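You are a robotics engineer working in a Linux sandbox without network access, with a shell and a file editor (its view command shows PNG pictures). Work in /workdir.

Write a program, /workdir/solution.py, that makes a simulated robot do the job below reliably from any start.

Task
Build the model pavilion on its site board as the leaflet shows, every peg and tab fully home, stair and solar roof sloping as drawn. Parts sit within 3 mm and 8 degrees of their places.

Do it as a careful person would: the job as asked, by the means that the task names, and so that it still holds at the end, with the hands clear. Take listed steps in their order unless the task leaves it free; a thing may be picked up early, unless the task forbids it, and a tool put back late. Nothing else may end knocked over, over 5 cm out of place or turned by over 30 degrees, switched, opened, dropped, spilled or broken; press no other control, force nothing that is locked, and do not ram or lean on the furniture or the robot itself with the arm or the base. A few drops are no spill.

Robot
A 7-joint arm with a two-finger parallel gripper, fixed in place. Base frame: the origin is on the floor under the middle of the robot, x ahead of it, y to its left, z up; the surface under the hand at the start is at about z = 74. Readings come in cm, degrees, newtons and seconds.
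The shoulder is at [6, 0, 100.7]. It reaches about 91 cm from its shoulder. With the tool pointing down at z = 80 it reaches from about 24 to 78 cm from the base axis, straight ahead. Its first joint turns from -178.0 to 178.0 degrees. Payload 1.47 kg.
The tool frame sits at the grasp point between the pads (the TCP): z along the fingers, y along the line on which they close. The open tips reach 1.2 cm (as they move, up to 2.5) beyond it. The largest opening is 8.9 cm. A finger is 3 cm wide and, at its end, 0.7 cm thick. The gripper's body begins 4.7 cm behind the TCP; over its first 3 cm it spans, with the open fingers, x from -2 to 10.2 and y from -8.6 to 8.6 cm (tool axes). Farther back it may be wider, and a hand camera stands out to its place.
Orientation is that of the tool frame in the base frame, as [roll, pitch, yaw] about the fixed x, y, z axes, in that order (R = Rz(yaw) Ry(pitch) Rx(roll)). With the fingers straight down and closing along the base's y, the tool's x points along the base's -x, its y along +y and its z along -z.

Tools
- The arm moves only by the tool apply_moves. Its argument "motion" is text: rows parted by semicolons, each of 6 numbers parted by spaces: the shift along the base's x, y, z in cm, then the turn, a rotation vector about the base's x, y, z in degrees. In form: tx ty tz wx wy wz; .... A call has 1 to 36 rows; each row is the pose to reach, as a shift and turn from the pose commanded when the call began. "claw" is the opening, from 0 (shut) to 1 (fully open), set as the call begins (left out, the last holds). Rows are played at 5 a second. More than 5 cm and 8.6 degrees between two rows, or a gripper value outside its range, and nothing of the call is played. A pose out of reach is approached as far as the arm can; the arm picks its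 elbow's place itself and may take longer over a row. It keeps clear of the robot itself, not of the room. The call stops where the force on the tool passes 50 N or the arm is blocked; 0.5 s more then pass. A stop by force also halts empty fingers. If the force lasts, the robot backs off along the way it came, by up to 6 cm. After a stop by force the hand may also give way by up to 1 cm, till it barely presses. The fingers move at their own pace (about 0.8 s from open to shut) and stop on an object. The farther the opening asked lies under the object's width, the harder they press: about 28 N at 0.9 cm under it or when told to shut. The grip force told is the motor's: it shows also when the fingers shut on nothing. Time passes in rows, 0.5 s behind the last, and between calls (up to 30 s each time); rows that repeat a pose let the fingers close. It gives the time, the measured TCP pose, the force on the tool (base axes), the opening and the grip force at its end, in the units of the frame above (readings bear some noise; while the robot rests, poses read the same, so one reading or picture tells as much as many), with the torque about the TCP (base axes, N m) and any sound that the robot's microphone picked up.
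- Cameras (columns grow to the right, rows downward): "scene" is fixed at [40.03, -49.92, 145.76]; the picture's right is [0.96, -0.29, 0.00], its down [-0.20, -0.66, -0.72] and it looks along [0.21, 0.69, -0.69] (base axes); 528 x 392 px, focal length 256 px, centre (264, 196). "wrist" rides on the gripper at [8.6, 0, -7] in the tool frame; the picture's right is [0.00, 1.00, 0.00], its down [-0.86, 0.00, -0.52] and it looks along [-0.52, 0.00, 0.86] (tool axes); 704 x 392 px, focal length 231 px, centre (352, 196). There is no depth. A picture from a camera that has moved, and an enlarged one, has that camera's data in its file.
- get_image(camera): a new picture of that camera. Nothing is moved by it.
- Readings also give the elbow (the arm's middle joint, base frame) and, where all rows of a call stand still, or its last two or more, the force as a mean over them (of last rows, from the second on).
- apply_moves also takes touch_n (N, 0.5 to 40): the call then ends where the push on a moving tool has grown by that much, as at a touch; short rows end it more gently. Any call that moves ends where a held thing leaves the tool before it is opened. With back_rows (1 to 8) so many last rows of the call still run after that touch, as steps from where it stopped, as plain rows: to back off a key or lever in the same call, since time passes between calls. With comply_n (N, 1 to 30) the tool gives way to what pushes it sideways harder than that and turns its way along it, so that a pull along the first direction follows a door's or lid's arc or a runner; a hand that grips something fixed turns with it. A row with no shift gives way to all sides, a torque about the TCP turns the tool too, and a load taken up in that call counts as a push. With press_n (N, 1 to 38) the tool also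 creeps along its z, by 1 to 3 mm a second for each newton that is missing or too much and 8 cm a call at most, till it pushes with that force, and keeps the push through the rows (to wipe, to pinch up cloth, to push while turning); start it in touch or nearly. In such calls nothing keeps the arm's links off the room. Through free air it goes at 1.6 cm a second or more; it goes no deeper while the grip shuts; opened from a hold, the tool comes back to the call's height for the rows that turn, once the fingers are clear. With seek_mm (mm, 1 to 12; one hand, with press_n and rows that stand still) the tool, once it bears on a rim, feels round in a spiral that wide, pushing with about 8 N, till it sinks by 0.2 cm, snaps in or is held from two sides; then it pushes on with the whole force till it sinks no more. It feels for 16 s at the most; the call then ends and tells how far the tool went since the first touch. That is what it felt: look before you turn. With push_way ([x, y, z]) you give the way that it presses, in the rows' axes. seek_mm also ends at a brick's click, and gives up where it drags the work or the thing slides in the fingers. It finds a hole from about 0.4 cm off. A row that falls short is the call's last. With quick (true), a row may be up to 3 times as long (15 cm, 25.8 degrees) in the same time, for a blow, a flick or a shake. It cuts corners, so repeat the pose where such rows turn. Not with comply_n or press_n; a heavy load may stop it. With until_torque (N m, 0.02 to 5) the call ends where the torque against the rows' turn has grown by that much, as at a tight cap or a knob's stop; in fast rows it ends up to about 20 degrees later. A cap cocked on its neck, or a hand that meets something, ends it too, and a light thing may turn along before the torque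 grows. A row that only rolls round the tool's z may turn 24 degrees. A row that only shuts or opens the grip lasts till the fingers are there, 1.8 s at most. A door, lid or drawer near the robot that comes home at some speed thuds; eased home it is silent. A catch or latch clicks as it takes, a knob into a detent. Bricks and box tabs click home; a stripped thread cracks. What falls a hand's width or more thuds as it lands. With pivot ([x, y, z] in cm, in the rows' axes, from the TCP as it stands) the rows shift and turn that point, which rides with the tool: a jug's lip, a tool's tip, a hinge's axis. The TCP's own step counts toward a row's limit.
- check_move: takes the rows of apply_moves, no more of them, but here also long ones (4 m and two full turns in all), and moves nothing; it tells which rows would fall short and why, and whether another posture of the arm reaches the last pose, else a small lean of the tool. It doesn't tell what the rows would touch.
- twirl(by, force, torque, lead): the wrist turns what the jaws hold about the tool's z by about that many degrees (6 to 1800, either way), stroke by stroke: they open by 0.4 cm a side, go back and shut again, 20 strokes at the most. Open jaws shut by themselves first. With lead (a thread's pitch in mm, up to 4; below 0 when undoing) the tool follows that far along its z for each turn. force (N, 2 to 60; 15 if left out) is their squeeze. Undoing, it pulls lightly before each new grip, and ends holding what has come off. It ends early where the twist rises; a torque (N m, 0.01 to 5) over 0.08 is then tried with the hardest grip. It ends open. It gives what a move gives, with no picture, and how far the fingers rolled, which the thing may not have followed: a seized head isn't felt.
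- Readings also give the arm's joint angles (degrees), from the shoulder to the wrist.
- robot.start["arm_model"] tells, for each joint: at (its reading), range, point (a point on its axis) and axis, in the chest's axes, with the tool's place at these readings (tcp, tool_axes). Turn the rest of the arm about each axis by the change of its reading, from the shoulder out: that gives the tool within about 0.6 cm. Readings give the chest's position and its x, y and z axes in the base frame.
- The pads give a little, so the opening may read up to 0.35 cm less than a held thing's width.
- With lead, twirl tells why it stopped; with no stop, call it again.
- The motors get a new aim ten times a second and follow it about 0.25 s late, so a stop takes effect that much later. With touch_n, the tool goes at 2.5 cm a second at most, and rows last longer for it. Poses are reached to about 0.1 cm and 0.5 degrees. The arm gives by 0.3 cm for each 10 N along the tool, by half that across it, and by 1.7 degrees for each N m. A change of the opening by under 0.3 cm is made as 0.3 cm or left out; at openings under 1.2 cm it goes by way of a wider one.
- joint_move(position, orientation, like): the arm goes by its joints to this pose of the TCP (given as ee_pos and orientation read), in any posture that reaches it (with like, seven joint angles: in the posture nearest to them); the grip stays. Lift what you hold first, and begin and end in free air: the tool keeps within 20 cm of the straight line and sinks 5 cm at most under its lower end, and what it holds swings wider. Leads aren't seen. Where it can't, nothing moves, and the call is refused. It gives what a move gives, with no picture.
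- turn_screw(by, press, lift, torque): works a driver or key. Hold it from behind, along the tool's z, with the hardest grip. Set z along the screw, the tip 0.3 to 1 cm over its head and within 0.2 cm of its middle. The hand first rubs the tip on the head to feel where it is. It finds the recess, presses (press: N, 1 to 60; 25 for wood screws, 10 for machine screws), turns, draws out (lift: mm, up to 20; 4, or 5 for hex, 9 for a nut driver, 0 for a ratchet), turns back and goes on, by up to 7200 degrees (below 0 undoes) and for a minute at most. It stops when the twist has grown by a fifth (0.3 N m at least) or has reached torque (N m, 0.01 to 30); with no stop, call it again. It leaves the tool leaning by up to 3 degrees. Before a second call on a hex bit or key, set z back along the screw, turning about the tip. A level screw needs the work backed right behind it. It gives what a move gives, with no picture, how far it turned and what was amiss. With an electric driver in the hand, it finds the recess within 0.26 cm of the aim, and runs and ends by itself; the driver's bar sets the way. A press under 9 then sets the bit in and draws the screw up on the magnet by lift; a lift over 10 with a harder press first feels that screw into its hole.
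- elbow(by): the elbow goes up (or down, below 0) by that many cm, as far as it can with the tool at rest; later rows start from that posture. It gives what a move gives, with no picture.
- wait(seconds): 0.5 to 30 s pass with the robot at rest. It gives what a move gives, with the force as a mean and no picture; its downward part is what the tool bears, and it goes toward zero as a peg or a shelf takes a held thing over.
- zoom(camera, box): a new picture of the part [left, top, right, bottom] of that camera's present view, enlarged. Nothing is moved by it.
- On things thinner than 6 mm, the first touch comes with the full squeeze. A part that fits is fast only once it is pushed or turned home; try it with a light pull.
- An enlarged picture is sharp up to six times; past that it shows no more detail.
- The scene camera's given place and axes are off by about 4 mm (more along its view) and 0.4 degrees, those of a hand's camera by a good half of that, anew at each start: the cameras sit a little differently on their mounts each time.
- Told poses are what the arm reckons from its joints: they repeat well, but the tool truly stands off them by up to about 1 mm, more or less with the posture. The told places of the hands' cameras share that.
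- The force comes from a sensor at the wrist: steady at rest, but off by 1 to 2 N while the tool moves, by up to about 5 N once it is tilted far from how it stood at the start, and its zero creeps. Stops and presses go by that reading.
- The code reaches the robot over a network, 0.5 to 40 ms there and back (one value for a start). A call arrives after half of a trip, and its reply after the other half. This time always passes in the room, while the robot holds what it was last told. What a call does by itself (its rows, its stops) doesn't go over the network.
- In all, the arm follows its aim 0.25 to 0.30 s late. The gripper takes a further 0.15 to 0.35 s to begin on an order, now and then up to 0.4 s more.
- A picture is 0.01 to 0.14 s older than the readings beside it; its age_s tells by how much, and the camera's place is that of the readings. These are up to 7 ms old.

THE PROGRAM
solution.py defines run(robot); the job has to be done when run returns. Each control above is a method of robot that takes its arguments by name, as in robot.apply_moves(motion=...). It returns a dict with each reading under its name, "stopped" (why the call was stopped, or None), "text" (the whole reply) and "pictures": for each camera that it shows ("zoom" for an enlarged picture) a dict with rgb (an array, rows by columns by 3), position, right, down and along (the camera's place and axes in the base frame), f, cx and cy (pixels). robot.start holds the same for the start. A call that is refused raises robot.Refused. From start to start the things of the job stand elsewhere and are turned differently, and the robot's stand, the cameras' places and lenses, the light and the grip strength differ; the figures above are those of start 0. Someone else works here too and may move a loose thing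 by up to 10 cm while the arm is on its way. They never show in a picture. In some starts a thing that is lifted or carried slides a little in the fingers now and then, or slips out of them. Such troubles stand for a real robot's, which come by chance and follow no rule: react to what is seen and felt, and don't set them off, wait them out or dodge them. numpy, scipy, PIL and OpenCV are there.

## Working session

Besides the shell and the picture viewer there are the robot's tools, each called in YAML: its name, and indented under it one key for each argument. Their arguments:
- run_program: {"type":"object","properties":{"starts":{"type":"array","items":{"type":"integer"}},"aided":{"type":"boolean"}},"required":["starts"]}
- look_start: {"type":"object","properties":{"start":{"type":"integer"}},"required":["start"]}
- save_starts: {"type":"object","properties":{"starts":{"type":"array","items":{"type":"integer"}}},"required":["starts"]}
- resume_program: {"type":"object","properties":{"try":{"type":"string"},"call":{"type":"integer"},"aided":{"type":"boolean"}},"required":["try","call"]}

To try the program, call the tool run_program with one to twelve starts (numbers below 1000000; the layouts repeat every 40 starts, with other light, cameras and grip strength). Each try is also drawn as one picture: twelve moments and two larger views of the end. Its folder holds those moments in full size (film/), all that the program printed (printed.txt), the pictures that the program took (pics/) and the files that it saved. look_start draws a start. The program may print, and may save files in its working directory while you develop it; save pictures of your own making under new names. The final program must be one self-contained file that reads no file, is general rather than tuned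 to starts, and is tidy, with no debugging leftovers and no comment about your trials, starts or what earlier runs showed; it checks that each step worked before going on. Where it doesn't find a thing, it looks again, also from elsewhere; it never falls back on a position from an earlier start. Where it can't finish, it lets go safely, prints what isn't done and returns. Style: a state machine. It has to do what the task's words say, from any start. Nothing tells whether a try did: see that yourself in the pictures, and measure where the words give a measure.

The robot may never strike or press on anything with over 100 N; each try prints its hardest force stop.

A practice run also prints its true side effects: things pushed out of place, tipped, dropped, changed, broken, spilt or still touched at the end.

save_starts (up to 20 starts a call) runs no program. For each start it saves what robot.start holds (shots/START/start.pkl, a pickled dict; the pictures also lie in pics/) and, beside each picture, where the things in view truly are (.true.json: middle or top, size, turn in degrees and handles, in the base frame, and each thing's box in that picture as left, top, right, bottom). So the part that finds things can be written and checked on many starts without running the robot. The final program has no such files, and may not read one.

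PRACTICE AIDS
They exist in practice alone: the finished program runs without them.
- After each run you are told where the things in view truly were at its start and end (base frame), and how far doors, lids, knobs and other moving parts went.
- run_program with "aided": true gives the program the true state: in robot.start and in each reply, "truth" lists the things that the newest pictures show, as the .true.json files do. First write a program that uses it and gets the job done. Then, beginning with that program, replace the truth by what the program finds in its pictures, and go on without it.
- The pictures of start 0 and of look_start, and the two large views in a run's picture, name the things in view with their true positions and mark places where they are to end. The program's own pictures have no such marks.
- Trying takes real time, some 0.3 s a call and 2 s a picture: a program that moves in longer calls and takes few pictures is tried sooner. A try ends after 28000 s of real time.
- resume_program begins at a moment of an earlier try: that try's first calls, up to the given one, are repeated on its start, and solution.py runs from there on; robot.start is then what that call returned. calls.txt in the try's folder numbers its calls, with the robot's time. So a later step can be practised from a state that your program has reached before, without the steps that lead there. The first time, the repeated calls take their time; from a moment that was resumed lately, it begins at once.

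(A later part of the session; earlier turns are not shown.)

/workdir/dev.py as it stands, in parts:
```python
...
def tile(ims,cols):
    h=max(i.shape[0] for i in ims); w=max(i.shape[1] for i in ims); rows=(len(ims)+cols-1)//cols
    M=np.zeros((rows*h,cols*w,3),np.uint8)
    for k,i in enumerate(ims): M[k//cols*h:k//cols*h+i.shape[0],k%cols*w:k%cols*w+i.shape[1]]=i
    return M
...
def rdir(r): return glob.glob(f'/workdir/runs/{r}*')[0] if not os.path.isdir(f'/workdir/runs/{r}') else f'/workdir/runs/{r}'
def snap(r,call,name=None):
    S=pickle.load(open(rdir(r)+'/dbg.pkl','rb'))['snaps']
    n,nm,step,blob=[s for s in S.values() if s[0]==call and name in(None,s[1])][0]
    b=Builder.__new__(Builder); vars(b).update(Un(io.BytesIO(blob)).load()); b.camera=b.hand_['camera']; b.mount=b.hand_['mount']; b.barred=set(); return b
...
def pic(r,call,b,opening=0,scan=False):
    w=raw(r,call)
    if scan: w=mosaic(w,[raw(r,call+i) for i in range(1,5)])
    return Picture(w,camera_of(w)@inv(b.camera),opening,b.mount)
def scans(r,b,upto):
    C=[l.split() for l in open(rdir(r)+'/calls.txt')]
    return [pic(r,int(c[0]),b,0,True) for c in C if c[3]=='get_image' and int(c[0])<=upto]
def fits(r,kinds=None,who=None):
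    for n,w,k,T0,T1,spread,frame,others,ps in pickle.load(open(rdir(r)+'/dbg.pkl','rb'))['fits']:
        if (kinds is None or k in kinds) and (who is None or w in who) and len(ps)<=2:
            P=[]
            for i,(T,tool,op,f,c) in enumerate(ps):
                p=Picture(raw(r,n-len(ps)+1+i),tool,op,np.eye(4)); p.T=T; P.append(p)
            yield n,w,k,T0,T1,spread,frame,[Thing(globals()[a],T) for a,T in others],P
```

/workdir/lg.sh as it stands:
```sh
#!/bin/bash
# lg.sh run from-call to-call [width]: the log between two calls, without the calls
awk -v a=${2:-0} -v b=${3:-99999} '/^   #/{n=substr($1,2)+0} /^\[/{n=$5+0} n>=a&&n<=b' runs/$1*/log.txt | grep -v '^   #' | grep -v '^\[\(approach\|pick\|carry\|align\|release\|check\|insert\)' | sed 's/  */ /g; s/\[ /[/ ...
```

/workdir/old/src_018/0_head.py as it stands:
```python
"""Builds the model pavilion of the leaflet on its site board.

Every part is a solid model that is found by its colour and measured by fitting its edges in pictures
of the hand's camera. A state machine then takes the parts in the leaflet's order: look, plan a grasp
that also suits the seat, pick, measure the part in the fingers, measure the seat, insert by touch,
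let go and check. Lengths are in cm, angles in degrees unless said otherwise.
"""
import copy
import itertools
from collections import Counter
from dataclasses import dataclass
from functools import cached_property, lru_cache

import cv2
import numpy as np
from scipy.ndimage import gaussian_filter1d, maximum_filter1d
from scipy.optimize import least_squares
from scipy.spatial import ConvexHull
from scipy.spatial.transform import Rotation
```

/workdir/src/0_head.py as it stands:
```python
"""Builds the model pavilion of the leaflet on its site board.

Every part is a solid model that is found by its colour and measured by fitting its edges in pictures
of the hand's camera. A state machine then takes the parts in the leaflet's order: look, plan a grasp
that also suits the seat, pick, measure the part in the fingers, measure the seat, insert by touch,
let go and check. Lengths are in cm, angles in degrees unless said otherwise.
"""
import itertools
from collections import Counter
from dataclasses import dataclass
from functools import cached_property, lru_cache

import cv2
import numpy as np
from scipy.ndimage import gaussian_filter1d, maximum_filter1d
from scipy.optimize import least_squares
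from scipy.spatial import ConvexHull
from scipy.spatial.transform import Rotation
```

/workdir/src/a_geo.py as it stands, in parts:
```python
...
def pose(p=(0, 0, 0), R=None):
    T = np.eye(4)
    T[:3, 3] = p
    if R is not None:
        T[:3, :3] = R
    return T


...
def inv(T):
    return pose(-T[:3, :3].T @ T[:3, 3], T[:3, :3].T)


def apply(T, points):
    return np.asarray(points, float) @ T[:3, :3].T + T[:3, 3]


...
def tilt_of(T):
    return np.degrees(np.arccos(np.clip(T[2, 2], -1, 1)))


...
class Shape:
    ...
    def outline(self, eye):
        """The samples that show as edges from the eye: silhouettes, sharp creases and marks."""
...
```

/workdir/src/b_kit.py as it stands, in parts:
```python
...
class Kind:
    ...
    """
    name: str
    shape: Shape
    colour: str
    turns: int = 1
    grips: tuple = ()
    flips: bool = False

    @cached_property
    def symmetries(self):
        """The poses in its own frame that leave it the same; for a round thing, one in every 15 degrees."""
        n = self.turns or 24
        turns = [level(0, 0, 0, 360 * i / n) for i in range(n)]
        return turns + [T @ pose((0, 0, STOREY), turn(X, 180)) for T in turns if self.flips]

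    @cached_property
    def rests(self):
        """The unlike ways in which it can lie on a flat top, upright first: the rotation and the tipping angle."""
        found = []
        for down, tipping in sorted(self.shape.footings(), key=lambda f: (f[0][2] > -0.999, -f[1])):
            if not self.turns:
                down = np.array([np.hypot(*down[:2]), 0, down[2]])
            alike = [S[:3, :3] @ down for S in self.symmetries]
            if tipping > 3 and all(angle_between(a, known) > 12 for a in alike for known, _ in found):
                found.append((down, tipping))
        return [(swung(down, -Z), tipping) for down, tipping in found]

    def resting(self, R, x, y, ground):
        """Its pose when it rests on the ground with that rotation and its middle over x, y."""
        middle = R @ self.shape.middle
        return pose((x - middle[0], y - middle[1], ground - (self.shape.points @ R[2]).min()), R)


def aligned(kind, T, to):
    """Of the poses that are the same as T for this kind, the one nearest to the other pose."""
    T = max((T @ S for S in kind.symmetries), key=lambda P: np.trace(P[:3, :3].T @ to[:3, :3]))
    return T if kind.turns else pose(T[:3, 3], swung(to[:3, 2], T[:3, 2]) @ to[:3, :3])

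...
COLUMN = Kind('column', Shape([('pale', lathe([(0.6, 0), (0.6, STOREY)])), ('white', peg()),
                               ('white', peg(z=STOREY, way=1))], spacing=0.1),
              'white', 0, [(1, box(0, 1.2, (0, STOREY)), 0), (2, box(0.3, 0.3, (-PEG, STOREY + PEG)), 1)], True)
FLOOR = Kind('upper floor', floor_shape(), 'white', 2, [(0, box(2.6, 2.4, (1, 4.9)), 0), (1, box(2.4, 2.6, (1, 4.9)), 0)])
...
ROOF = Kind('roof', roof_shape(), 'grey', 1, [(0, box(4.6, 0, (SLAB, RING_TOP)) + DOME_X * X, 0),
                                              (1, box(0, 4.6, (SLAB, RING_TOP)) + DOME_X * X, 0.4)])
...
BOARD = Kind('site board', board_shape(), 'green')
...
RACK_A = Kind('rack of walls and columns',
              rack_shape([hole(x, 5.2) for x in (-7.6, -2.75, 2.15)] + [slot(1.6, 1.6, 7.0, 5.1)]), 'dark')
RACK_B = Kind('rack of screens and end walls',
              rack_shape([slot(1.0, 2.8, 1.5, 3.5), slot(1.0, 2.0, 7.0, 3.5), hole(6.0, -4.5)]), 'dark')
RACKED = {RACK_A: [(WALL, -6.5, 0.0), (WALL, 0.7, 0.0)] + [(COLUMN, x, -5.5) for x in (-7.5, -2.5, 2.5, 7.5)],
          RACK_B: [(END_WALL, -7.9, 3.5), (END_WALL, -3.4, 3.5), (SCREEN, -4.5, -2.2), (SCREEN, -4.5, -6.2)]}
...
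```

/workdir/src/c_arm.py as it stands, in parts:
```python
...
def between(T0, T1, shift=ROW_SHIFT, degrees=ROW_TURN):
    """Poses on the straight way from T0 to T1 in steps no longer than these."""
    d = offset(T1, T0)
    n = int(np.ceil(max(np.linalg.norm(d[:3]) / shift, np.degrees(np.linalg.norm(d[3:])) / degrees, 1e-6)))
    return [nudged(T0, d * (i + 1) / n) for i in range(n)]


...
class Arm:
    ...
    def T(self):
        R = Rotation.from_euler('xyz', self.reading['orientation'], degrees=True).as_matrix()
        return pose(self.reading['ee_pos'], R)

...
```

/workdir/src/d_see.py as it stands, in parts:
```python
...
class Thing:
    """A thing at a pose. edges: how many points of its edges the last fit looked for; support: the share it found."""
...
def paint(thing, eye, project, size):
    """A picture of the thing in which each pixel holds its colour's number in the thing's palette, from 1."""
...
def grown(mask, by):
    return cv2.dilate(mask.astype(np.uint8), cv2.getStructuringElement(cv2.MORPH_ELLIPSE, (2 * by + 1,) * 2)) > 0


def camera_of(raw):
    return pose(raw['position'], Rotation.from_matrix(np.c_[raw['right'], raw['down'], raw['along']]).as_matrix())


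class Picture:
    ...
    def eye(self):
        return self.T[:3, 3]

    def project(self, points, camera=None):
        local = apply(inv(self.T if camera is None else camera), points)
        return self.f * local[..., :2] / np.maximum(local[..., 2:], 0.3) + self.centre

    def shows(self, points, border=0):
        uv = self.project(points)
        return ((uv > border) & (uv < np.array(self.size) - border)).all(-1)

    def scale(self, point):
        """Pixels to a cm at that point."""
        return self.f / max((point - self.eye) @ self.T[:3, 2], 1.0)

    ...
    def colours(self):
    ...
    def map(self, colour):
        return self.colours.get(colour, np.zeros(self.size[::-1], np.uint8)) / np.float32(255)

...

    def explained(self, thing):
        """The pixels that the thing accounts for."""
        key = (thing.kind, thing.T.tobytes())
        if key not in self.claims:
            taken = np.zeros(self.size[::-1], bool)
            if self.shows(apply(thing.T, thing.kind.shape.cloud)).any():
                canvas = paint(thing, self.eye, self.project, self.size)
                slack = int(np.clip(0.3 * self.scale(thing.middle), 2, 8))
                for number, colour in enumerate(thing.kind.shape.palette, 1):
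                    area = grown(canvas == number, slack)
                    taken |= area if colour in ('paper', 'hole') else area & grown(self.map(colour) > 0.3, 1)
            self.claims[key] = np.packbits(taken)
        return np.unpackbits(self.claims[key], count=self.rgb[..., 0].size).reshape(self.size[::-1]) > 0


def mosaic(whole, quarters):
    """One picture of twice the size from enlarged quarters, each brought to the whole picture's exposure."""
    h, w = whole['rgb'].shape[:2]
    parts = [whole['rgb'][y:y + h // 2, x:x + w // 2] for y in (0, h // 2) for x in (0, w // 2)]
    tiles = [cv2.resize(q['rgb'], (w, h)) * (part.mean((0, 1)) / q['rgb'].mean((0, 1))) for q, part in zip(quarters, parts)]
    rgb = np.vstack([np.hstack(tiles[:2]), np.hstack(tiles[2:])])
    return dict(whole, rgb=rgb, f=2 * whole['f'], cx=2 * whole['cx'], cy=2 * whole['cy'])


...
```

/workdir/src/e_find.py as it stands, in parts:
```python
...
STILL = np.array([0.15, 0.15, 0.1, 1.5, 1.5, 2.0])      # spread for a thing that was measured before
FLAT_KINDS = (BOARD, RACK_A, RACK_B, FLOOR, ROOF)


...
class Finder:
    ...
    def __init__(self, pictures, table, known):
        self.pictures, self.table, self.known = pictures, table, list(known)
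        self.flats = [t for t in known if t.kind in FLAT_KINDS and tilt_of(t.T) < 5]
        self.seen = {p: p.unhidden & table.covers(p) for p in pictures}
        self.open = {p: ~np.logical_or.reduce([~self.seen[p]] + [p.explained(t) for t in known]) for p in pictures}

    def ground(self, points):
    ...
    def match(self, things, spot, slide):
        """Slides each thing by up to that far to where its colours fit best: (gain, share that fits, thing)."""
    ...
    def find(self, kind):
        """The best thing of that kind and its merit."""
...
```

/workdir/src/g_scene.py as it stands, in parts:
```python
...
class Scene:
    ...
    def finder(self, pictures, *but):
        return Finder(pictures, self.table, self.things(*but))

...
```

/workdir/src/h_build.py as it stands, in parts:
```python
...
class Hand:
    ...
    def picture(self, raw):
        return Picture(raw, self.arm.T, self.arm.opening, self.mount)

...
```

```bash
cd /workdir && grep -h "== seated" runs/01[89]*/log.txt runs/020*/log.txt | sed 's/  */ /g; s/\[ /[/g; s/ \]/]/g' | awk '{print}' | python3 -c "
import sys,re,collections,numpy as np
D=collections.defaultdict(list)
for l in sys.stdin:
    m=re.match(r' == seated (.*?) \[(.*?)\] \[(.*?)\] in tool \[(.*?)\] calls (\d+) -> (\w+)',l)
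    D[m[1]].append((np.array(m[4].split(),float),int(m[5]),m[6]))
np.set_printoptions(suppress=True,precision=2)
for k,v in D.items():
    ok=np.array([a for a,c,s in v if s=='release'])
    print(k,len(v),'mean',ok.mean(0),'sd',ok.std(0),'calls',[c if s=='release' else -c for a,c,s in v])
"; ls exp tmp | head -80; grep -l seek exp/* tmp/*.py old/*/* 2>/dev/null
```

```text
lift core 10 mean [-0.01  0.    0.02] sd [0.05 0.02 0.05] calls [5, 2, 2, 2, 2, 5, 5, 2, 5, 5]
orange wall 12 mean [ 0.02 -0.   -0.02] sd [0.05 0.03 0.05] calls [2, 2, 8, 5, 2, 2, 2, 2, 2, 2, 2, 5]
column 20 mean [-0.02 -0.01 -0.02] sd [0.07 0.02 0.03] calls [18, 10, 18, 14, 14, 5, 2, 2, 2, 2, 2, 2, 2, 5, 2, 2, 2, 2, 2, 2]
upper floor 4 mean [ 0.01 -0.01 -0.  ] sd [0.04 0.01 0.03] calls [2, 2, 2, 2]
yellow end wall 9 mean [ 0.03 -0.    0.02] sd [0.04 0.04 0.02] calls [10, 10, 2, 2, 2, 2, 2, -16, 2]
window screen 8 mean [ 0.03 -0.04  0.01] sd [0.03 0.05 0.02] calls [2, 2, 2, 2, 2, 2, 2, 2]
roof 4 mean [ 0.03  0.06 -0.02] sd [0.03 0.02 0.01] calls [2, 2, -16, 2]
dome 3 mean [0.03 0.03 0.17] sd [0.08 0.03 0.08] calls [2, 2, 2]
solar roof 3 mean [ 0.02  0.02 -0.03] sd [0.07 0.03 0.03] calls [2, 2, 2]
lantern 3 mean [ 0.1   0.   -0.09] sd [0.02 0.05 0.  ] calls [2, 2, 2]
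stair 3 mean [ 0.04 -0.03 -0.12] sd [0.03 0.05 0.13] calls [2, 2, 11]
pointed tree 3 mean [-0.02 -0.   -0.01] sd [0.02 0.03 0.04] calls [5, 2, 2]
round tree 6 mean [-0.01  0.    0.01] sd [0.06 0.02 0.05] calls [5, 2, 2, -16, 2, 2]
exp:
dbg.py
sv.py
x1.py

tmp:
a.png
b.png
ba.pkl
c.png
c2.py
d.png
edit.py
f0.png
f1.png
f2.png
f3.png
f4.png
f5.png
f6.png
f7.png
f8.png
f9.png
m.png
mon.txt
o1.txt
o2.txt
s0.png
s1.png
s10.png
s11.png
s12.png
s13.png
s14.png
s15.png
s16.png
s17.png
s18.png
s19.png
s2.png
s3.png
s4.png
s5.png
s6.png
s7.png
s8.png
s9.png
t1.py
t2.py
t3.py
t4.py
t5.py
t6.py
t7.py
t8.py
t9.py
w0.pkl
w0.png
w1.pkl
w1.png
w10.png
w11.png
w12.png
w13.png
w14.png
w15.png
w16.png
w17.png
w18.png
w19.png
w2.pkl
w2.png
w3.png
w4.pkl
w4.png
w5.pkl
w5.png
w6.png
w7.png
w8.pkl
```

```bash
cd /workdir && for r in 018_start1 018_start3 019_start1 019_start4 019_start5 020_start1 020_start2 020_start5; do echo $r; awk '/^\[/{s=$3} s==12' runs/$r/log.txt | grep -v '^   #' | grep 'fit\[\(track\|measure\)\|seated\|grasp roof' | sed 's/  */ /g; s/\[ /[/g; s/ \]/]/g' | cut -c1-150 | head -8; done; head -5 runs/020_start5/calls.txt
```

```text
018_start1
018_start3
 grasp roof G [-2. 0. 3.16] z [0. 0. -1.] w 4.6 costs 1.91 0.05 0.27 play 1.3 1.3
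 fit[measure_held] #405 roof: d=[-0.08 0.07 -0.03] r=[0.16 -0.06 -0.18] sup=0.96 n=715 at [49.61 3.45 86.6] tilt 0.1
 fit[track] #405 site board: d=[0.03 0.01 -0.03] r=[0.12 -0.14 0.01] sup=0.97 n=310 at [49.54 3.51 75.79] tilt 0.2
 fit[track] #405 upper floor: d=[0.01 0.01 0.04] r=[0.07 0.05 0.06] sup=0.89 n=387 at [49.58 3.52 80.23] tilt 0.1
 == seated roof [0.07 0.01 0.02] [-0.08 0.06 0.05] in tool [0.01 0.07 -0.02] calls 2 -> release
 fit[track] #411 site board: d=[-0.01 0. 0.01] r=[-0.07 -0.12 0.05] sup=0.95 n=320 at [49.53 3.51 75.81] tilt 0.2
 fit[track] #411 upper floor: d=[0.01 -0.01 -0.03] r=[0.04 -0.01 -0.02] sup=0.85 n=245 at [49.58 3.52 80.21] tilt 0.2
019_start1
019_start4
019_start5
020_start1
 fit[measure_load] #337 roof: d=[-0.03 0.05 0.01] r=[0.07 -0.11 -0.18] sup=0.95 n=720 at [36.24 3.89 86.61] tilt 0.1
 fit[track] #337 site board: d=[-0.02 0.01 -0.05] r=[0.07 -0.08 0.02] sup=0.93 n=329 at [36.13 3.93 75.83] tilt 0.4
 fit[track] #337 upper floor: d=[-0. 0.01 0.05] r=[0.07 0.06 0.06] sup=0.91 n=383 at [36.17 3.94 80.26] tilt 0.2
 == seated roof [0.08 0. 0.01] [-0.14 0.04 0.08] in tool [0.01 0.08 -0.01] calls 2 -> release
 fit[track] #343 site board: d=[0. 0.01 0.04] r=[-0.09 -0.06 0.11] sup=0.96 n=407 at [36.13 3.95 75.87] tilt 0.3
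 fit[track] #343 upper floor: d=[0. -0.01 -0.03] r=[0.04 -0.02 -0.09] sup=0.91 n=245 at [36.17 3.95 80.27] tilt 0.2
020_start2
 fit[measure_load] #329 roof: d=[0.01 0. -0.02] r=[-0.02 0.19 -0.16] sup=0.91 n=652 at [50.71 33.89 86.57] tilt 0.1
 fit[track] #329 site board: d=[-0. 0.01 0.01] r=[-0.13 -0.03 0.03] sup=0.87 n=398 at [50.66 33.84 75.83] tilt 0.1
 fit[track] #329 upper floor: d=[-0.26 -0.25 0.01] r=[-0.03 0.02 0.02] sup=1.00 n=121 at [50.46 33.64 80.23] tilt 0.1
 fit[measure_load] #332 roof: d=[0. -0.01 0.02] r=[0.01 -0.08 0.02] sup=0.93 n=657 at [50.45 33.67 86.5] tilt 0.1
 fit[track] #332 site board: d=[-0. -0.01 -0.02] r=[-0.05 0.03 0.02] sup=0.85 n=300 at [50.66 33.84 75.81] tilt 0.1
 fit[track] #332 upper floor: d=[-0.25 -0.22 0.01] r=[-0.03 0.02 -0.02] sup=1.00 n=121 at [50.21 33.42 80.22] tilt 0.2
 fit[measure_load] #335 roof: d=[0.02 0.05 -0.03] r=[-0.04 0.02 0.04] sup=0.91 n=649 at [50.18 33.39 86.6] tilt 0.7
 fit[track] #335 site board: d=[0.02 -0. 0.] r=[0.09 -0.03 -0.16] sup=0.86 n=341 at [50.68 33.84 75.81] tilt 0.2
020_start5
 fit[measure_load] #427 roof: d=[-0.05 -0.05 -0.] r=[0.45 -0.22 0.12] sup=0.93 n=541 at [52.45 39.16 86.53] tilt 0.5
 fit[track] #427 site board: d=[0.06 -0.03 0.07] r=[0. -0.08 -0.24] sup=0.75 n=263 at [52.44 39.02 75.89] tilt 0.4
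 fit[track] #427 upper floor: d=[0. 0. 0.] r=[0. 0. 0.] sup=0.00 n=0 at [52.51 39.02 80.28] tilt 0.1
 fit[measure_load] #431 roof: d=[0.07 0.1 0.] r=[-0.08 -2.33 -0.09] sup=0.90 n=541 at [3.78 65.94 75.3] tilt 2.0
 fit[measure_load] #434 roof: d=[-0.02 0. 0.03] r=[-0.03 -0.01 0.02] sup=0.90 n=545 at [3.7 65.91 75.31] tilt 0.3
 grasp roof G [-2. 0. 3.16] z [0. 0. -1.] w 4.6 costs 1.91 0.28 0.00 play 1.3 1.3 lean 0>0 seat
 fit[measure_load] #476 roof: d=[0.08 -0.04 -0.04] r=[-0.09 -0.01 -0.16] sup=0.93 n=728 at [52.49 39.19 86.56] tilt 0.5
 fit[track] #476 site board: d=[-0.01 0.03 -0.05] r=[0.05 -0.05 -0.03] sup=0.79 n=318 at [52.38 39.07 75.78] tilt 0.2
1 2.9 s joint_move
2 4.5 s apply_moves
3 4.5 s get_image
4 4.5 s zoom
5 4.5 s zoom
```

```bash
cd /workdir && ./lg.sh 020_start4 205 330 170 | head -50; cat > tmp/u1.py <<'E'
from dev import *
b=snap('020_start4',218,'search')
P=[p for p in scans('020_start4',b,240)][-3:]
t=Thing(COLUMN,pose((33.1,38.0,76.4))@pose(-COLUMN.shape.middle))
ims=[]
for p in P:
    c=p.project(t.middle).astype(int); h=110
    sl=(slice(max(c[1]-h,0),c[1]+h),slice(max(c[0]-h,0),c[0]+h))
    f=b.scene.finder([p])
    ims+=[cv2.resize(x,None,fx=1.5,fy=1.5) for x in (p.rgb[sl][...,::-1].copy(),np.dstack([p.colours['white'][sl]]*3),np.dstack([p.colours['cream'][sl]]*3),np.dstack([f.open[p][sl].astype(np.uint8)*255]*3))]
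cv2.imwrite('tmp/a.png',tile(ims,4))
E
PYTHONPATH=. python3 tmp/u1.py; grep -n "search" runs/020_start4/log.txt | head
```

```text
[choose] step 4 call 206 t=245 real=355
 grasp column G [0. 0. -0.02] z [-0. 0. 1.] w 1.2 costs 0.61 0.00 0.33 play 1.3 1.3 lean 0>0 seat
 fit[confirm] #210 column: d=[0.02 0.06 0.01] r=[-0.12 -0.22 -0.05] sup=0.84 n=296 at [11.48 46.37 75.03] tilt 0.1
 !! stop #216 stopped in row 15: the held thing left the tool; the commanded pose is [33.99, 37.6, 85.5]
[recover] step 5 call 216 t=262 real=371
[search] step 5 call 218 t=265 real=373
 verify[review] #239 lift core sup 0.71 off [0.03 1.]
 !! gone[find_parts] #239 column [42.47 29.57 78.01]
 find column: 0.72 [62.47 6.36 74.73] yaw 19 tilt 94 sup 0.26 3.1s
 verify[review] #282 column sup 0.75 off [0.01 0.5]
 verify[review] #282 column sup 0.73 off [0.01 0.31]
 !! gone[find_parts] #282 column [42.48 29.57 78.01]
 find column: 0.92 [78.91 -13.41 74.38] yaw -115 tilt 90 sup 0.31 8.3s
[choose] step 5 call 282 t=307 real=451
 grasp column G [-0.5 0. -0.02] z [0. 0. 1.] w 1.2 costs 0.79 0.00 0.11 play 1.3 1.3 lean 0>0 seat
 fit[confirm] #286 column: d=[0.01 0.05 -0.] r=[-0.17 -0.32 0.02] sup=0.89 n=300 at [14.69 42.55 75.03] tilt 0.1
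 !! stop #292 stopped in row 7: the held thing left the tool; the commanded pose is [23.56, 41.31, 86.55]
[recover] step 5 call 292 t=343 real=475
[search] step 5 call 294 t=347 real=478
 verify[review] #315 lift core sup 0.69 off [0.08 0.37]
 verify[review] #315 column sup 0.71 off [0.03 0.37]
 !! gone[find_parts] #315 column [42.47 29.58 78.]
 find column: 1.65 [21.44 41.25 75.87] yaw 177 tilt 126 sup 0.86 3.0s
[choose] step 5 call 315 t=361 real=501
 grasp column G [-1.72 0. -0.77] z [0.5 0. 0.87] w 1.2 costs 1.54 1.18 1.04 play 1.3 1.3 lean 24>30 seat
 fit[confirm] #323 column: d=[0. 0.02 -0.] r=[-0.23 -0.19 0.1] sup=0.87 n=639 at [22.62 39.95 77.17] tilt 126.6
 fit[measure_load] #332 column: d=[0.03 -0.01 -0.11] r=[0.47 -1.15 -0.24] sup=0.82 n=227 at [42.61 29.57 81.66] tilt 178.8
 fit[track] #332 site board: d=[-0.05 0. -0.01] r=[0.01 0.07 -0.04] sup=0.86 n=936 at [35.14 31.57 75.78] tilt 0.1
168:[search] step 3 call 166 t=199 real=305
222:[search] step 5 call 218 t=265 real=373
267:[search] step 5 call 294 t=347 real=478
308:[search] step 5 call 338 t=401 real=545
325:[search] step 6 call 364 t=459 real=649
349:[search] step 6 call 421 t=492 real=827
355:[search] step 6 call 428 t=529 real=1046Traceback (most recent call last):
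  File "/workdir/tmp/u1.py", line 1, in <module>
    from dev import *
  File "/workdir/dev.py", line 2, in <module>
    for _f in sorted(glob.glob('/workdir/src/*.py')): exec(compile(open(_f).read(),_f,'exec'))
                                                      ~~~~^^^^^^^^^^^^^^^^^^^^^^^^^^^^^^^^^^^^
  File "/workdir/src/0_head.py", line 13, in <module>
    import cv2
ModuleNotFoundError: No module named 'cv2'
```

```bash
cd /workdir && echo $PYTHONPATH; which python3; PYTHONPATH=$PYTHONPATH:. python3 tmp/u1.py
```

```text
/bin/python3Traceback (most recent call last):
  File "/workdir/tmp/u1.py", line 3, in <module>
    P=[p for p in scans('020_start4',b,240)][-3:]
                  ~~~~~^^^^^^^^^^^^^^^^^^^^
  File "/workdir/dev.py", line 60, in scans
    return [pic(r,int(c[0]),b,0,True) for c in C if c[3]=='get_image' and int(c[0])<=upto]
            ~~~^^^^^^^^^^^^^^^^^^^^^^
  File "/workdir/dev.py", line 56, in pic
    if scan: w=mosaic(w,[raw(r,call+i) for i in range(1,5)])
                         ~~~^^^^^^^^^^
  File "/workdir/dev.py", line 52, in raw
    f=F[C.index(call)-len(C)]; j=json.load(open(f[:-4]+'.json'))
        ~~~~~~~^^^^^^
ValueError: 89 is not in list
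```

```bash
cd /workdir && python3 - <<'E'
from tmp.edit import *
between('dev.py','def scans(','def fits(','''def scans(r,b,upto,since=0):
    C=[l.split() for l in open(rdir(r)+'/calls.txt')]
    return [pic(r,int(c[0]),b,0,True) for i,c in enumerate(C) if c[3]=='get_image' and since<=int(c[0])<=upto and [x[3] for x in C[i+1:i+5]]==['zoom']*4]
''')
E
sed -i 's/P=\[p for p in scans(.020_start4.,b,240)\]\[-3:\]/P=scans("020_start4",b,240,218)/' tmp/u1.py; python3 tmp/u1.py
```

```text
(no output)
```

View /workdir/tmp/a.png

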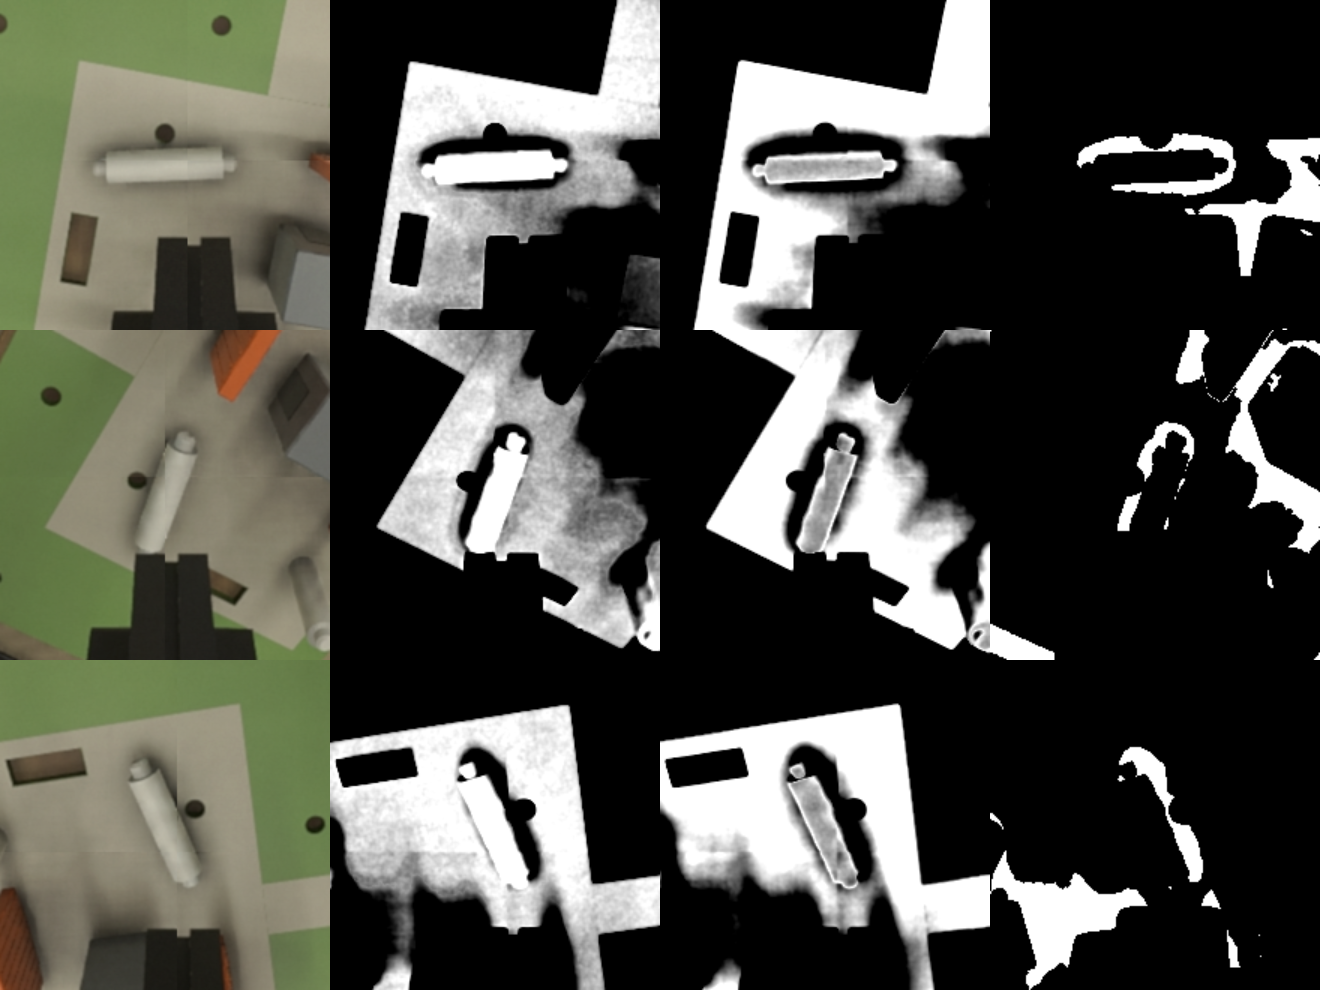

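```bash
cd /workdir && cat > tmp/u2.py <<'E'
from dev import *
def sharp(p):
    t=cv2.GaussianBlur(p.tones,(0,0),1.0)
    gx,gy=(cv2.Sobel(t,cv2.CV_32F,*d,scale=1/8) for d in((1,0),(0,1)))
    g=np.sqrt((gx**2+gy**2).sum(2))
    return g
ims=[]
for r,c0,c1,nm in(('020_start4',218,240,'search'),):
    b=snap(r,c0,nm); P=scans(r,b,c1,c0)
    for p in P[:2]:
        g=sharp(p); print(np.percentile(g,[25,50,75,90,95]))
        ims+=[p.rgb[::1,::1,::-1][100:700,250:1150],np.dstack([np.clip(g*50,0,255).astype(np.uint8)]*3)[100:700,250:1150]]
cv2.imwrite('tmp/a.png',cv2.resize(tile(ims,2),None,fx=.8,fy=.8,interpolation=cv2.INTER_AREA))
E
python3 tmp/u2.py
```

```text
[ 0.301  0.494  1.089  4.781 10.516]
[0.293 0.48  0.99  4.62  9.891]
```

View /workdir/tmp/a.png

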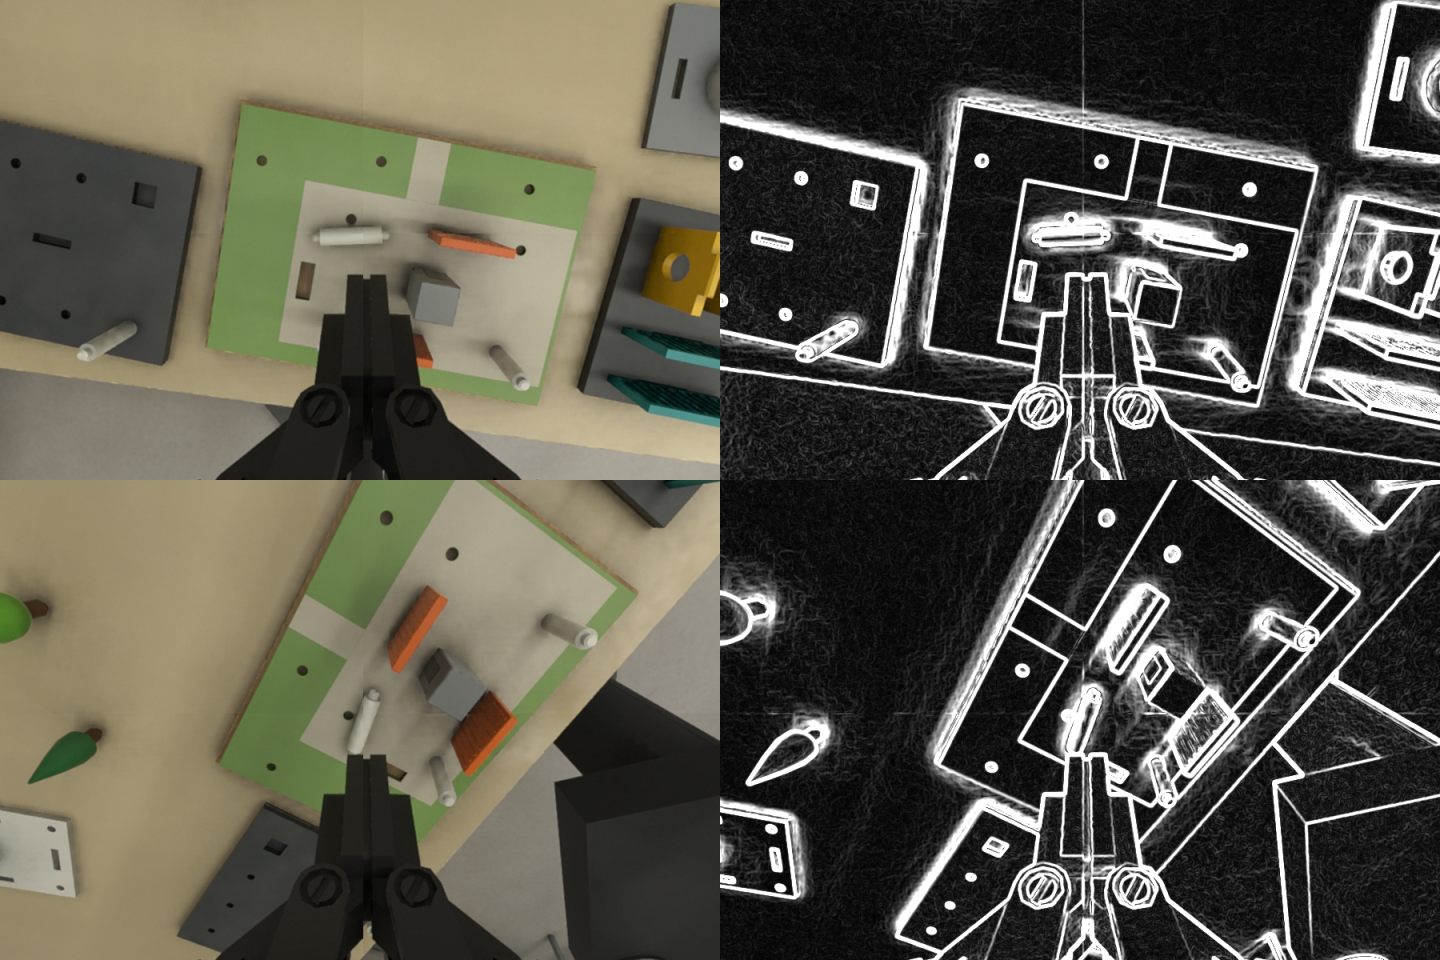

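```bash
cd /workdir && grep -h "  find " runs/019*/log.txt runs/020*/log.txt | python3 -c "
import sys,re,collections
D=collections.defaultdict(list)
for l in sys.stdin:
    m=re.match(r'  find (.*?): ([\d.-]+) .*sup ([\d.]+)',l)
    if m: D[m[1]].append((float(m[3]),float(m[2])))
for k,v in D.items(): print(k,' '.join(f'{s:.2f}/{m-s:.2f}' for s,m in sorted(v)[:9]))
"; grep -h "verify\[" runs/019*/log.txt runs/020*/log.txt | python3 -c "
import sys,re,collections
D=collections.defaultdict(list)
for l in sys.stdin:
    m=re.match(r'  verify\[.*?\] #\d+ (.*?) sup ([\d.]+)',l); D[m[1]].append(float(m[2]))
for k,v in D.items(): print(k,sorted(v)[:14])
";  grep -h "fit\[\(check\|confirm\|measure_load\)" runs/019*/log.txt runs/020*/log.txt | python3 -c "
import sys,re,collections
D=collections.defaultdict(list)
for l in sys.stdin:
    m=re.match(r'  fit\[(.*?)\] #\d+ (.*?):.* sup=([\d.]+)',l); D[m[1],m[2]].append(float(m[3]))
for k,v in sorted(D.items()): print(*k,sorted(v)[:5])
"
```

```text
site board 0.14/0.21 0.15/0.23 0.92/0.64 0.93/0.64 0.96/0.74 0.96/0.74 0.97/0.67 0.97/0.67 0.97/0.81
rack of walls and columns 0.78/0.71 0.79/0.68 0.83/0.60 0.83/0.61 0.84/0.61 0.84/0.64 0.89/0.64 0.89/0.67
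rack of screens and end walls 0.82/0.55 0.83/0.56 0.85/0.50 0.85/0.51 0.87/0.36 0.87/0.38 0.90/0.29 0.90/0.29
upper floor 0.87/0.48 0.87/0.48 0.90/0.56 0.90/0.69 0.91/0.53 0.91/0.53 0.91/0.69 0.92/0.56
roof 0.93/0.66 0.93/0.67 0.94/0.74 0.94/0.74 0.94/0.74 0.95/0.74 0.96/0.73 0.96/0.74
dome 0.91/0.78 0.91/0.81 0.92/0.78 0.93/0.78 0.97/0.77 0.97/0.84 0.98/0.78 0.98/0.82
stair 0.83/0.63 0.85/0.73 0.86/0.64 0.87/0.74 0.92/0.45 0.93/0.45 0.96/0.42 0.97/0.42
round tree 0.87/0.79 0.89/0.79 0.90/0.81 0.90/0.82 0.91/0.76 0.91/0.78 0.91/0.79 0.91/0.80 0.92/0.78
pointed tree 0.86/0.65 0.87/0.69 0.91/0.71 0.91/0.73 0.92/0.70 0.92/0.73 0.93/0.70 0.93/0.71
solar roof 0.84/0.32 0.87/0.33 0.90/0.29 0.90/0.42 0.92/0.28 0.93/0.43 0.94/0.29 0.94/0.29
lift core 0.76/0.68 0.78/0.43 0.78/0.66 0.78/0.69 0.79/0.77 0.79/0.77 0.83/0.44 0.84/0.75 0.86/0.75
lantern 0.84/0.43 0.85/0.46 0.86/0.44 0.87/0.41 0.87/0.47 0.87/0.49 0.89/0.65 0.89/0.65
column 0.08/0.16 0.09/0.18 0.11/0.07 0.26/0.20 0.26/0.46 0.30/0.01 0.30/0.14 0.31/-0.07 0.31/0.02
lift core [0.69, 0.71, 0.72, 0.73, 0.74, 0.79]
orange wall [0.72, 0.72, 0.73, 0.74, 0.74, 0.74, 0.76, 0.78]
column [0.29, 0.71, 0.71, 0.71, 0.73, 0.73, 0.73, 0.73, 0.73, 0.74, 0.74, 0.74, 0.75, 0.75]
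upper floor [0.86, 0.86, 0.87, 0.89, 0.9, 0.9, 0.91, 0.91, 0.91, 0.91, 0.92, 0.92, 0.92, 0.92]
window screen [0.72, 0.72, 0.73, 0.75]
rack of walls and columns [0.73]
yellow end wall [0.91, 0.92, 0.92, 0.92, 0.94]
round tree [0.68, 0.73]
check column [0.72, 0.74, 0.77, 0.77, 0.78]
check dome [0.94, 1.0]
check lantern [0.88, 0.89]
check lift core [0.79, 0.85, 0.87, 0.88, 0.88]
check orange wall [0.94, 0.95, 0.97, 0.97, 0.97]
check pointed tree [0.93, 0.98]
check roof [0.9, 0.93, 0.94, 0.94]
check round tree [0.71, 0.8, 0.82, 0.95]
check solar roof [0.99, 0.99]
check stair [0.9, 0.99]
check upper floor [0.9, 0.92, 0.96]
check window screen [0.99, 1.0, 1.0, 1.0, 1.0]
check yellow end wall [0.42, 0.54, 0.65, 0.65, 0.66]
confirm column [0.28, 0.82, 0.84, 0.85, 0.86]
confirm dome [0.95, 1.0]
confirm lantern [0.9, 0.91]
confirm lift core [0.0, 0.0, 0.74, 0.78, 0.83]
confirm orange wall [0.87, 0.87, 0.89, 0.9, 0.9]
confirm pointed tree [0.91, 0.94]
confirm roof [0.91, 0.91, 0.92, 0.95]
confirm round tree [0.81, 0.85, 0.92, 0.97, 0.97]
confirm solar roof [0.33, 0.38, 0.42, 0.42, 0.63]
confirm stair [0.9, 0.97]
confirm upper floor [0.91, 0.94, 0.94]
confirm window screen [1.0, 1.0, 1.0, 1.0, 1.0]
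confirm yellow end wall [0.86, 0.86, 0.88, 0.88, 0.89]
measure_load column [0.81, 0.81, 0.82, 0.82, 0.82]
measure_load dome [0.94, 1.0]
measure_load lantern [0.88, 0.89]
measure_load lift core [0.83, 0.84, 0.89, 0.9, 0.91]
measure_load orange wall [0.72, 0.74, 0.82, 0.84, 0.84]
measure_load pointed tree [0.94, 0.96]
measure_load roof [0.9, 0.9, 0.91, 0.91, 0.93]
measure_load round tree [0.82, 0.86, 0.87, 0.88, 0.89]
measure_load solar roof [0.85, 0.92]
measure_load stair [0.0, 0.0, 0.92]
measure_load upper floor [0.91, 0.95, 0.96]
measure_load window screen [0.94, 0.97, 0.98, 0.99, 0.99]
measure_load yellow end wall [0.91, 0.91, 0.92, 0.92, 0.94]
```

```bash
cd /workdir && cp -r src old/src_020 && python3 - <<'E'
from tmp.edit import *
f='src/d_see.py'
sub(f,'''def camera_of(raw):''','''def bridged(mask, gap):
    """The mask with gaps of up to that many pixels filled."""
    near = cv2.distanceTransform((~mask).astype(np.uint8), cv2.DIST_L2, 5) < gap / 2
    return cv2.distanceTransform(near.astype(np.uint8), cv2.DIST_L2, 5) > gap / 2


def camera_of(raw):''')
between(f,'    def explained(self, thing):','def mosaic','''    @cached_property
    def edges(self):
        """The pixels on sharp edges, which soft shadows don't have."""
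        fine, coarse = (np.linalg.norm(np.gradient(cv2.GaussianBlur(self.tones, (0, 0), blur), axis=(0, 1)), axis=(0, 3))
                        for blur in (1.0, 3.0))
        return fine - coarse > 1.2 + 2 * np.median(fine)

    def claim(self, thing):
        """Two masks: the pixels whose colour the thing accounts for, and those where it may show edges."""
        key = (thing.kind, thing.T.tobytes())
        if key not in self.claims:
            masks = np.zeros((2, *self.size[::-1]), bool)
            if self.shows(apply(thing.T, thing.kind.shape.cloud)).any():
                canvas = paint(thing, self.eye, self.project, self.size)
                slack = int(np.clip(0.3 * self.scale(thing.middle), 2, 8))
                for number, colour in enumerate(thing.kind.shape.palette, 1):
                    area = grown(canvas == number, slack)
                    masks[0] |= area if colour in ('paper', 'hole') else area & grown(self.map(colour) > 0.3, 1)
                    masks[1] |= area & grown(canvas != number, slack) if thing.kind in FLAT_KINDS else area
                if thing.kind in FLAT_KINDS:
                    lines = apply(thing.T, thing.kind.shape.outline(apply(inv(thing.T), self.eye))[:, 0])
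                    dots = np.zeros(self.size, bool)
                    dots[tuple(self.project(lines[self.shows(lines)]).astype(int).T)] = True
                    masks[1] |= grown(dots.T, slack)
            self.claims[key] = np.packbits(masks, axis=2)
        return np.unpackbits(self.claims[key], axis=2, count=self.size[0]) > 0


''')
f='src/e_find.py'
sub(f,"FLAT_KINDS = (BOARD, RACK_A, RACK_B, FLOOR, ROOF)\n","")
sub('src/b_kit.py',"RACKED = {","FLAT_KINDS = (BOARD, RACK_A, RACK_B, FLOOR, ROOF)\nRACKED = {")
sub(f,'''        self.open = {p: ~np.logical_or.reduce([~self.seen[p]] + [p.explained(t) for t in known]) for p in pictures}
''','''        self.open = {p: self.unclaimed(p) for p in pictures}

    def unclaimed(self, picture):
        """The pixels of a colour that no known thing has there, or among edges that none has."""
        colours, edges = reduce(np.logical_or, map(picture.claim, self.known), np.zeros((2, *picture.size[::-1]), bool))
        strange = picture.edges & self.seen[picture] & colours & ~edges
        gap = 3.4 * picture.f / max(picture.eye[2] - self.table.z - 2, 12)
        return self.seen[picture] & (~colours | bridged(strange, gap) & ~edges)
''')
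sub('src/0_head.py','cached_property, lru_cache','cached_property, lru_cache, reduce')
E
cat > tmp/u2.py <<'E'
from dev import *
ims=[]
for r,c0,c1,nm in(('020_start4',218,240,'search'),):
    b=snap(r,c0,nm); P=scans(r,b,c1,c0)
    t0=time.time(); f=b.scene.finder(P); print(time.time()-t0)
    t0=time.time(); f=b.scene.finder(P); print(time.time()-t0)
    for p in P[:2]:
        im=p.rgb[...,::-1].copy(); o=im.copy(); o[~f.open[p]]//=4; o[p.edges&f.open[p]]=(0,0,255)
        ims+=[im[100:700,250:1150],o[100:700,250:1150]]
    t0=time.time(); t,m=f.find(COLUMN); print(m,t.support,t.middle,tilt_of(t.T),time.time()-t0)
cv2.imwrite('tmp/a.png',cv2.resize(tile(ims,2),None,fx=.8,fy=.8,interpolation=cv2.INTER_AREA))
E
python3 tmp/u2.py
```

```text
1.5199329853057861
0.05080080032348633
1.5188823204765818 0.8206546765099071 [33.095 38.024 76.394] 89.9301534497932 0.3876807689666748
```

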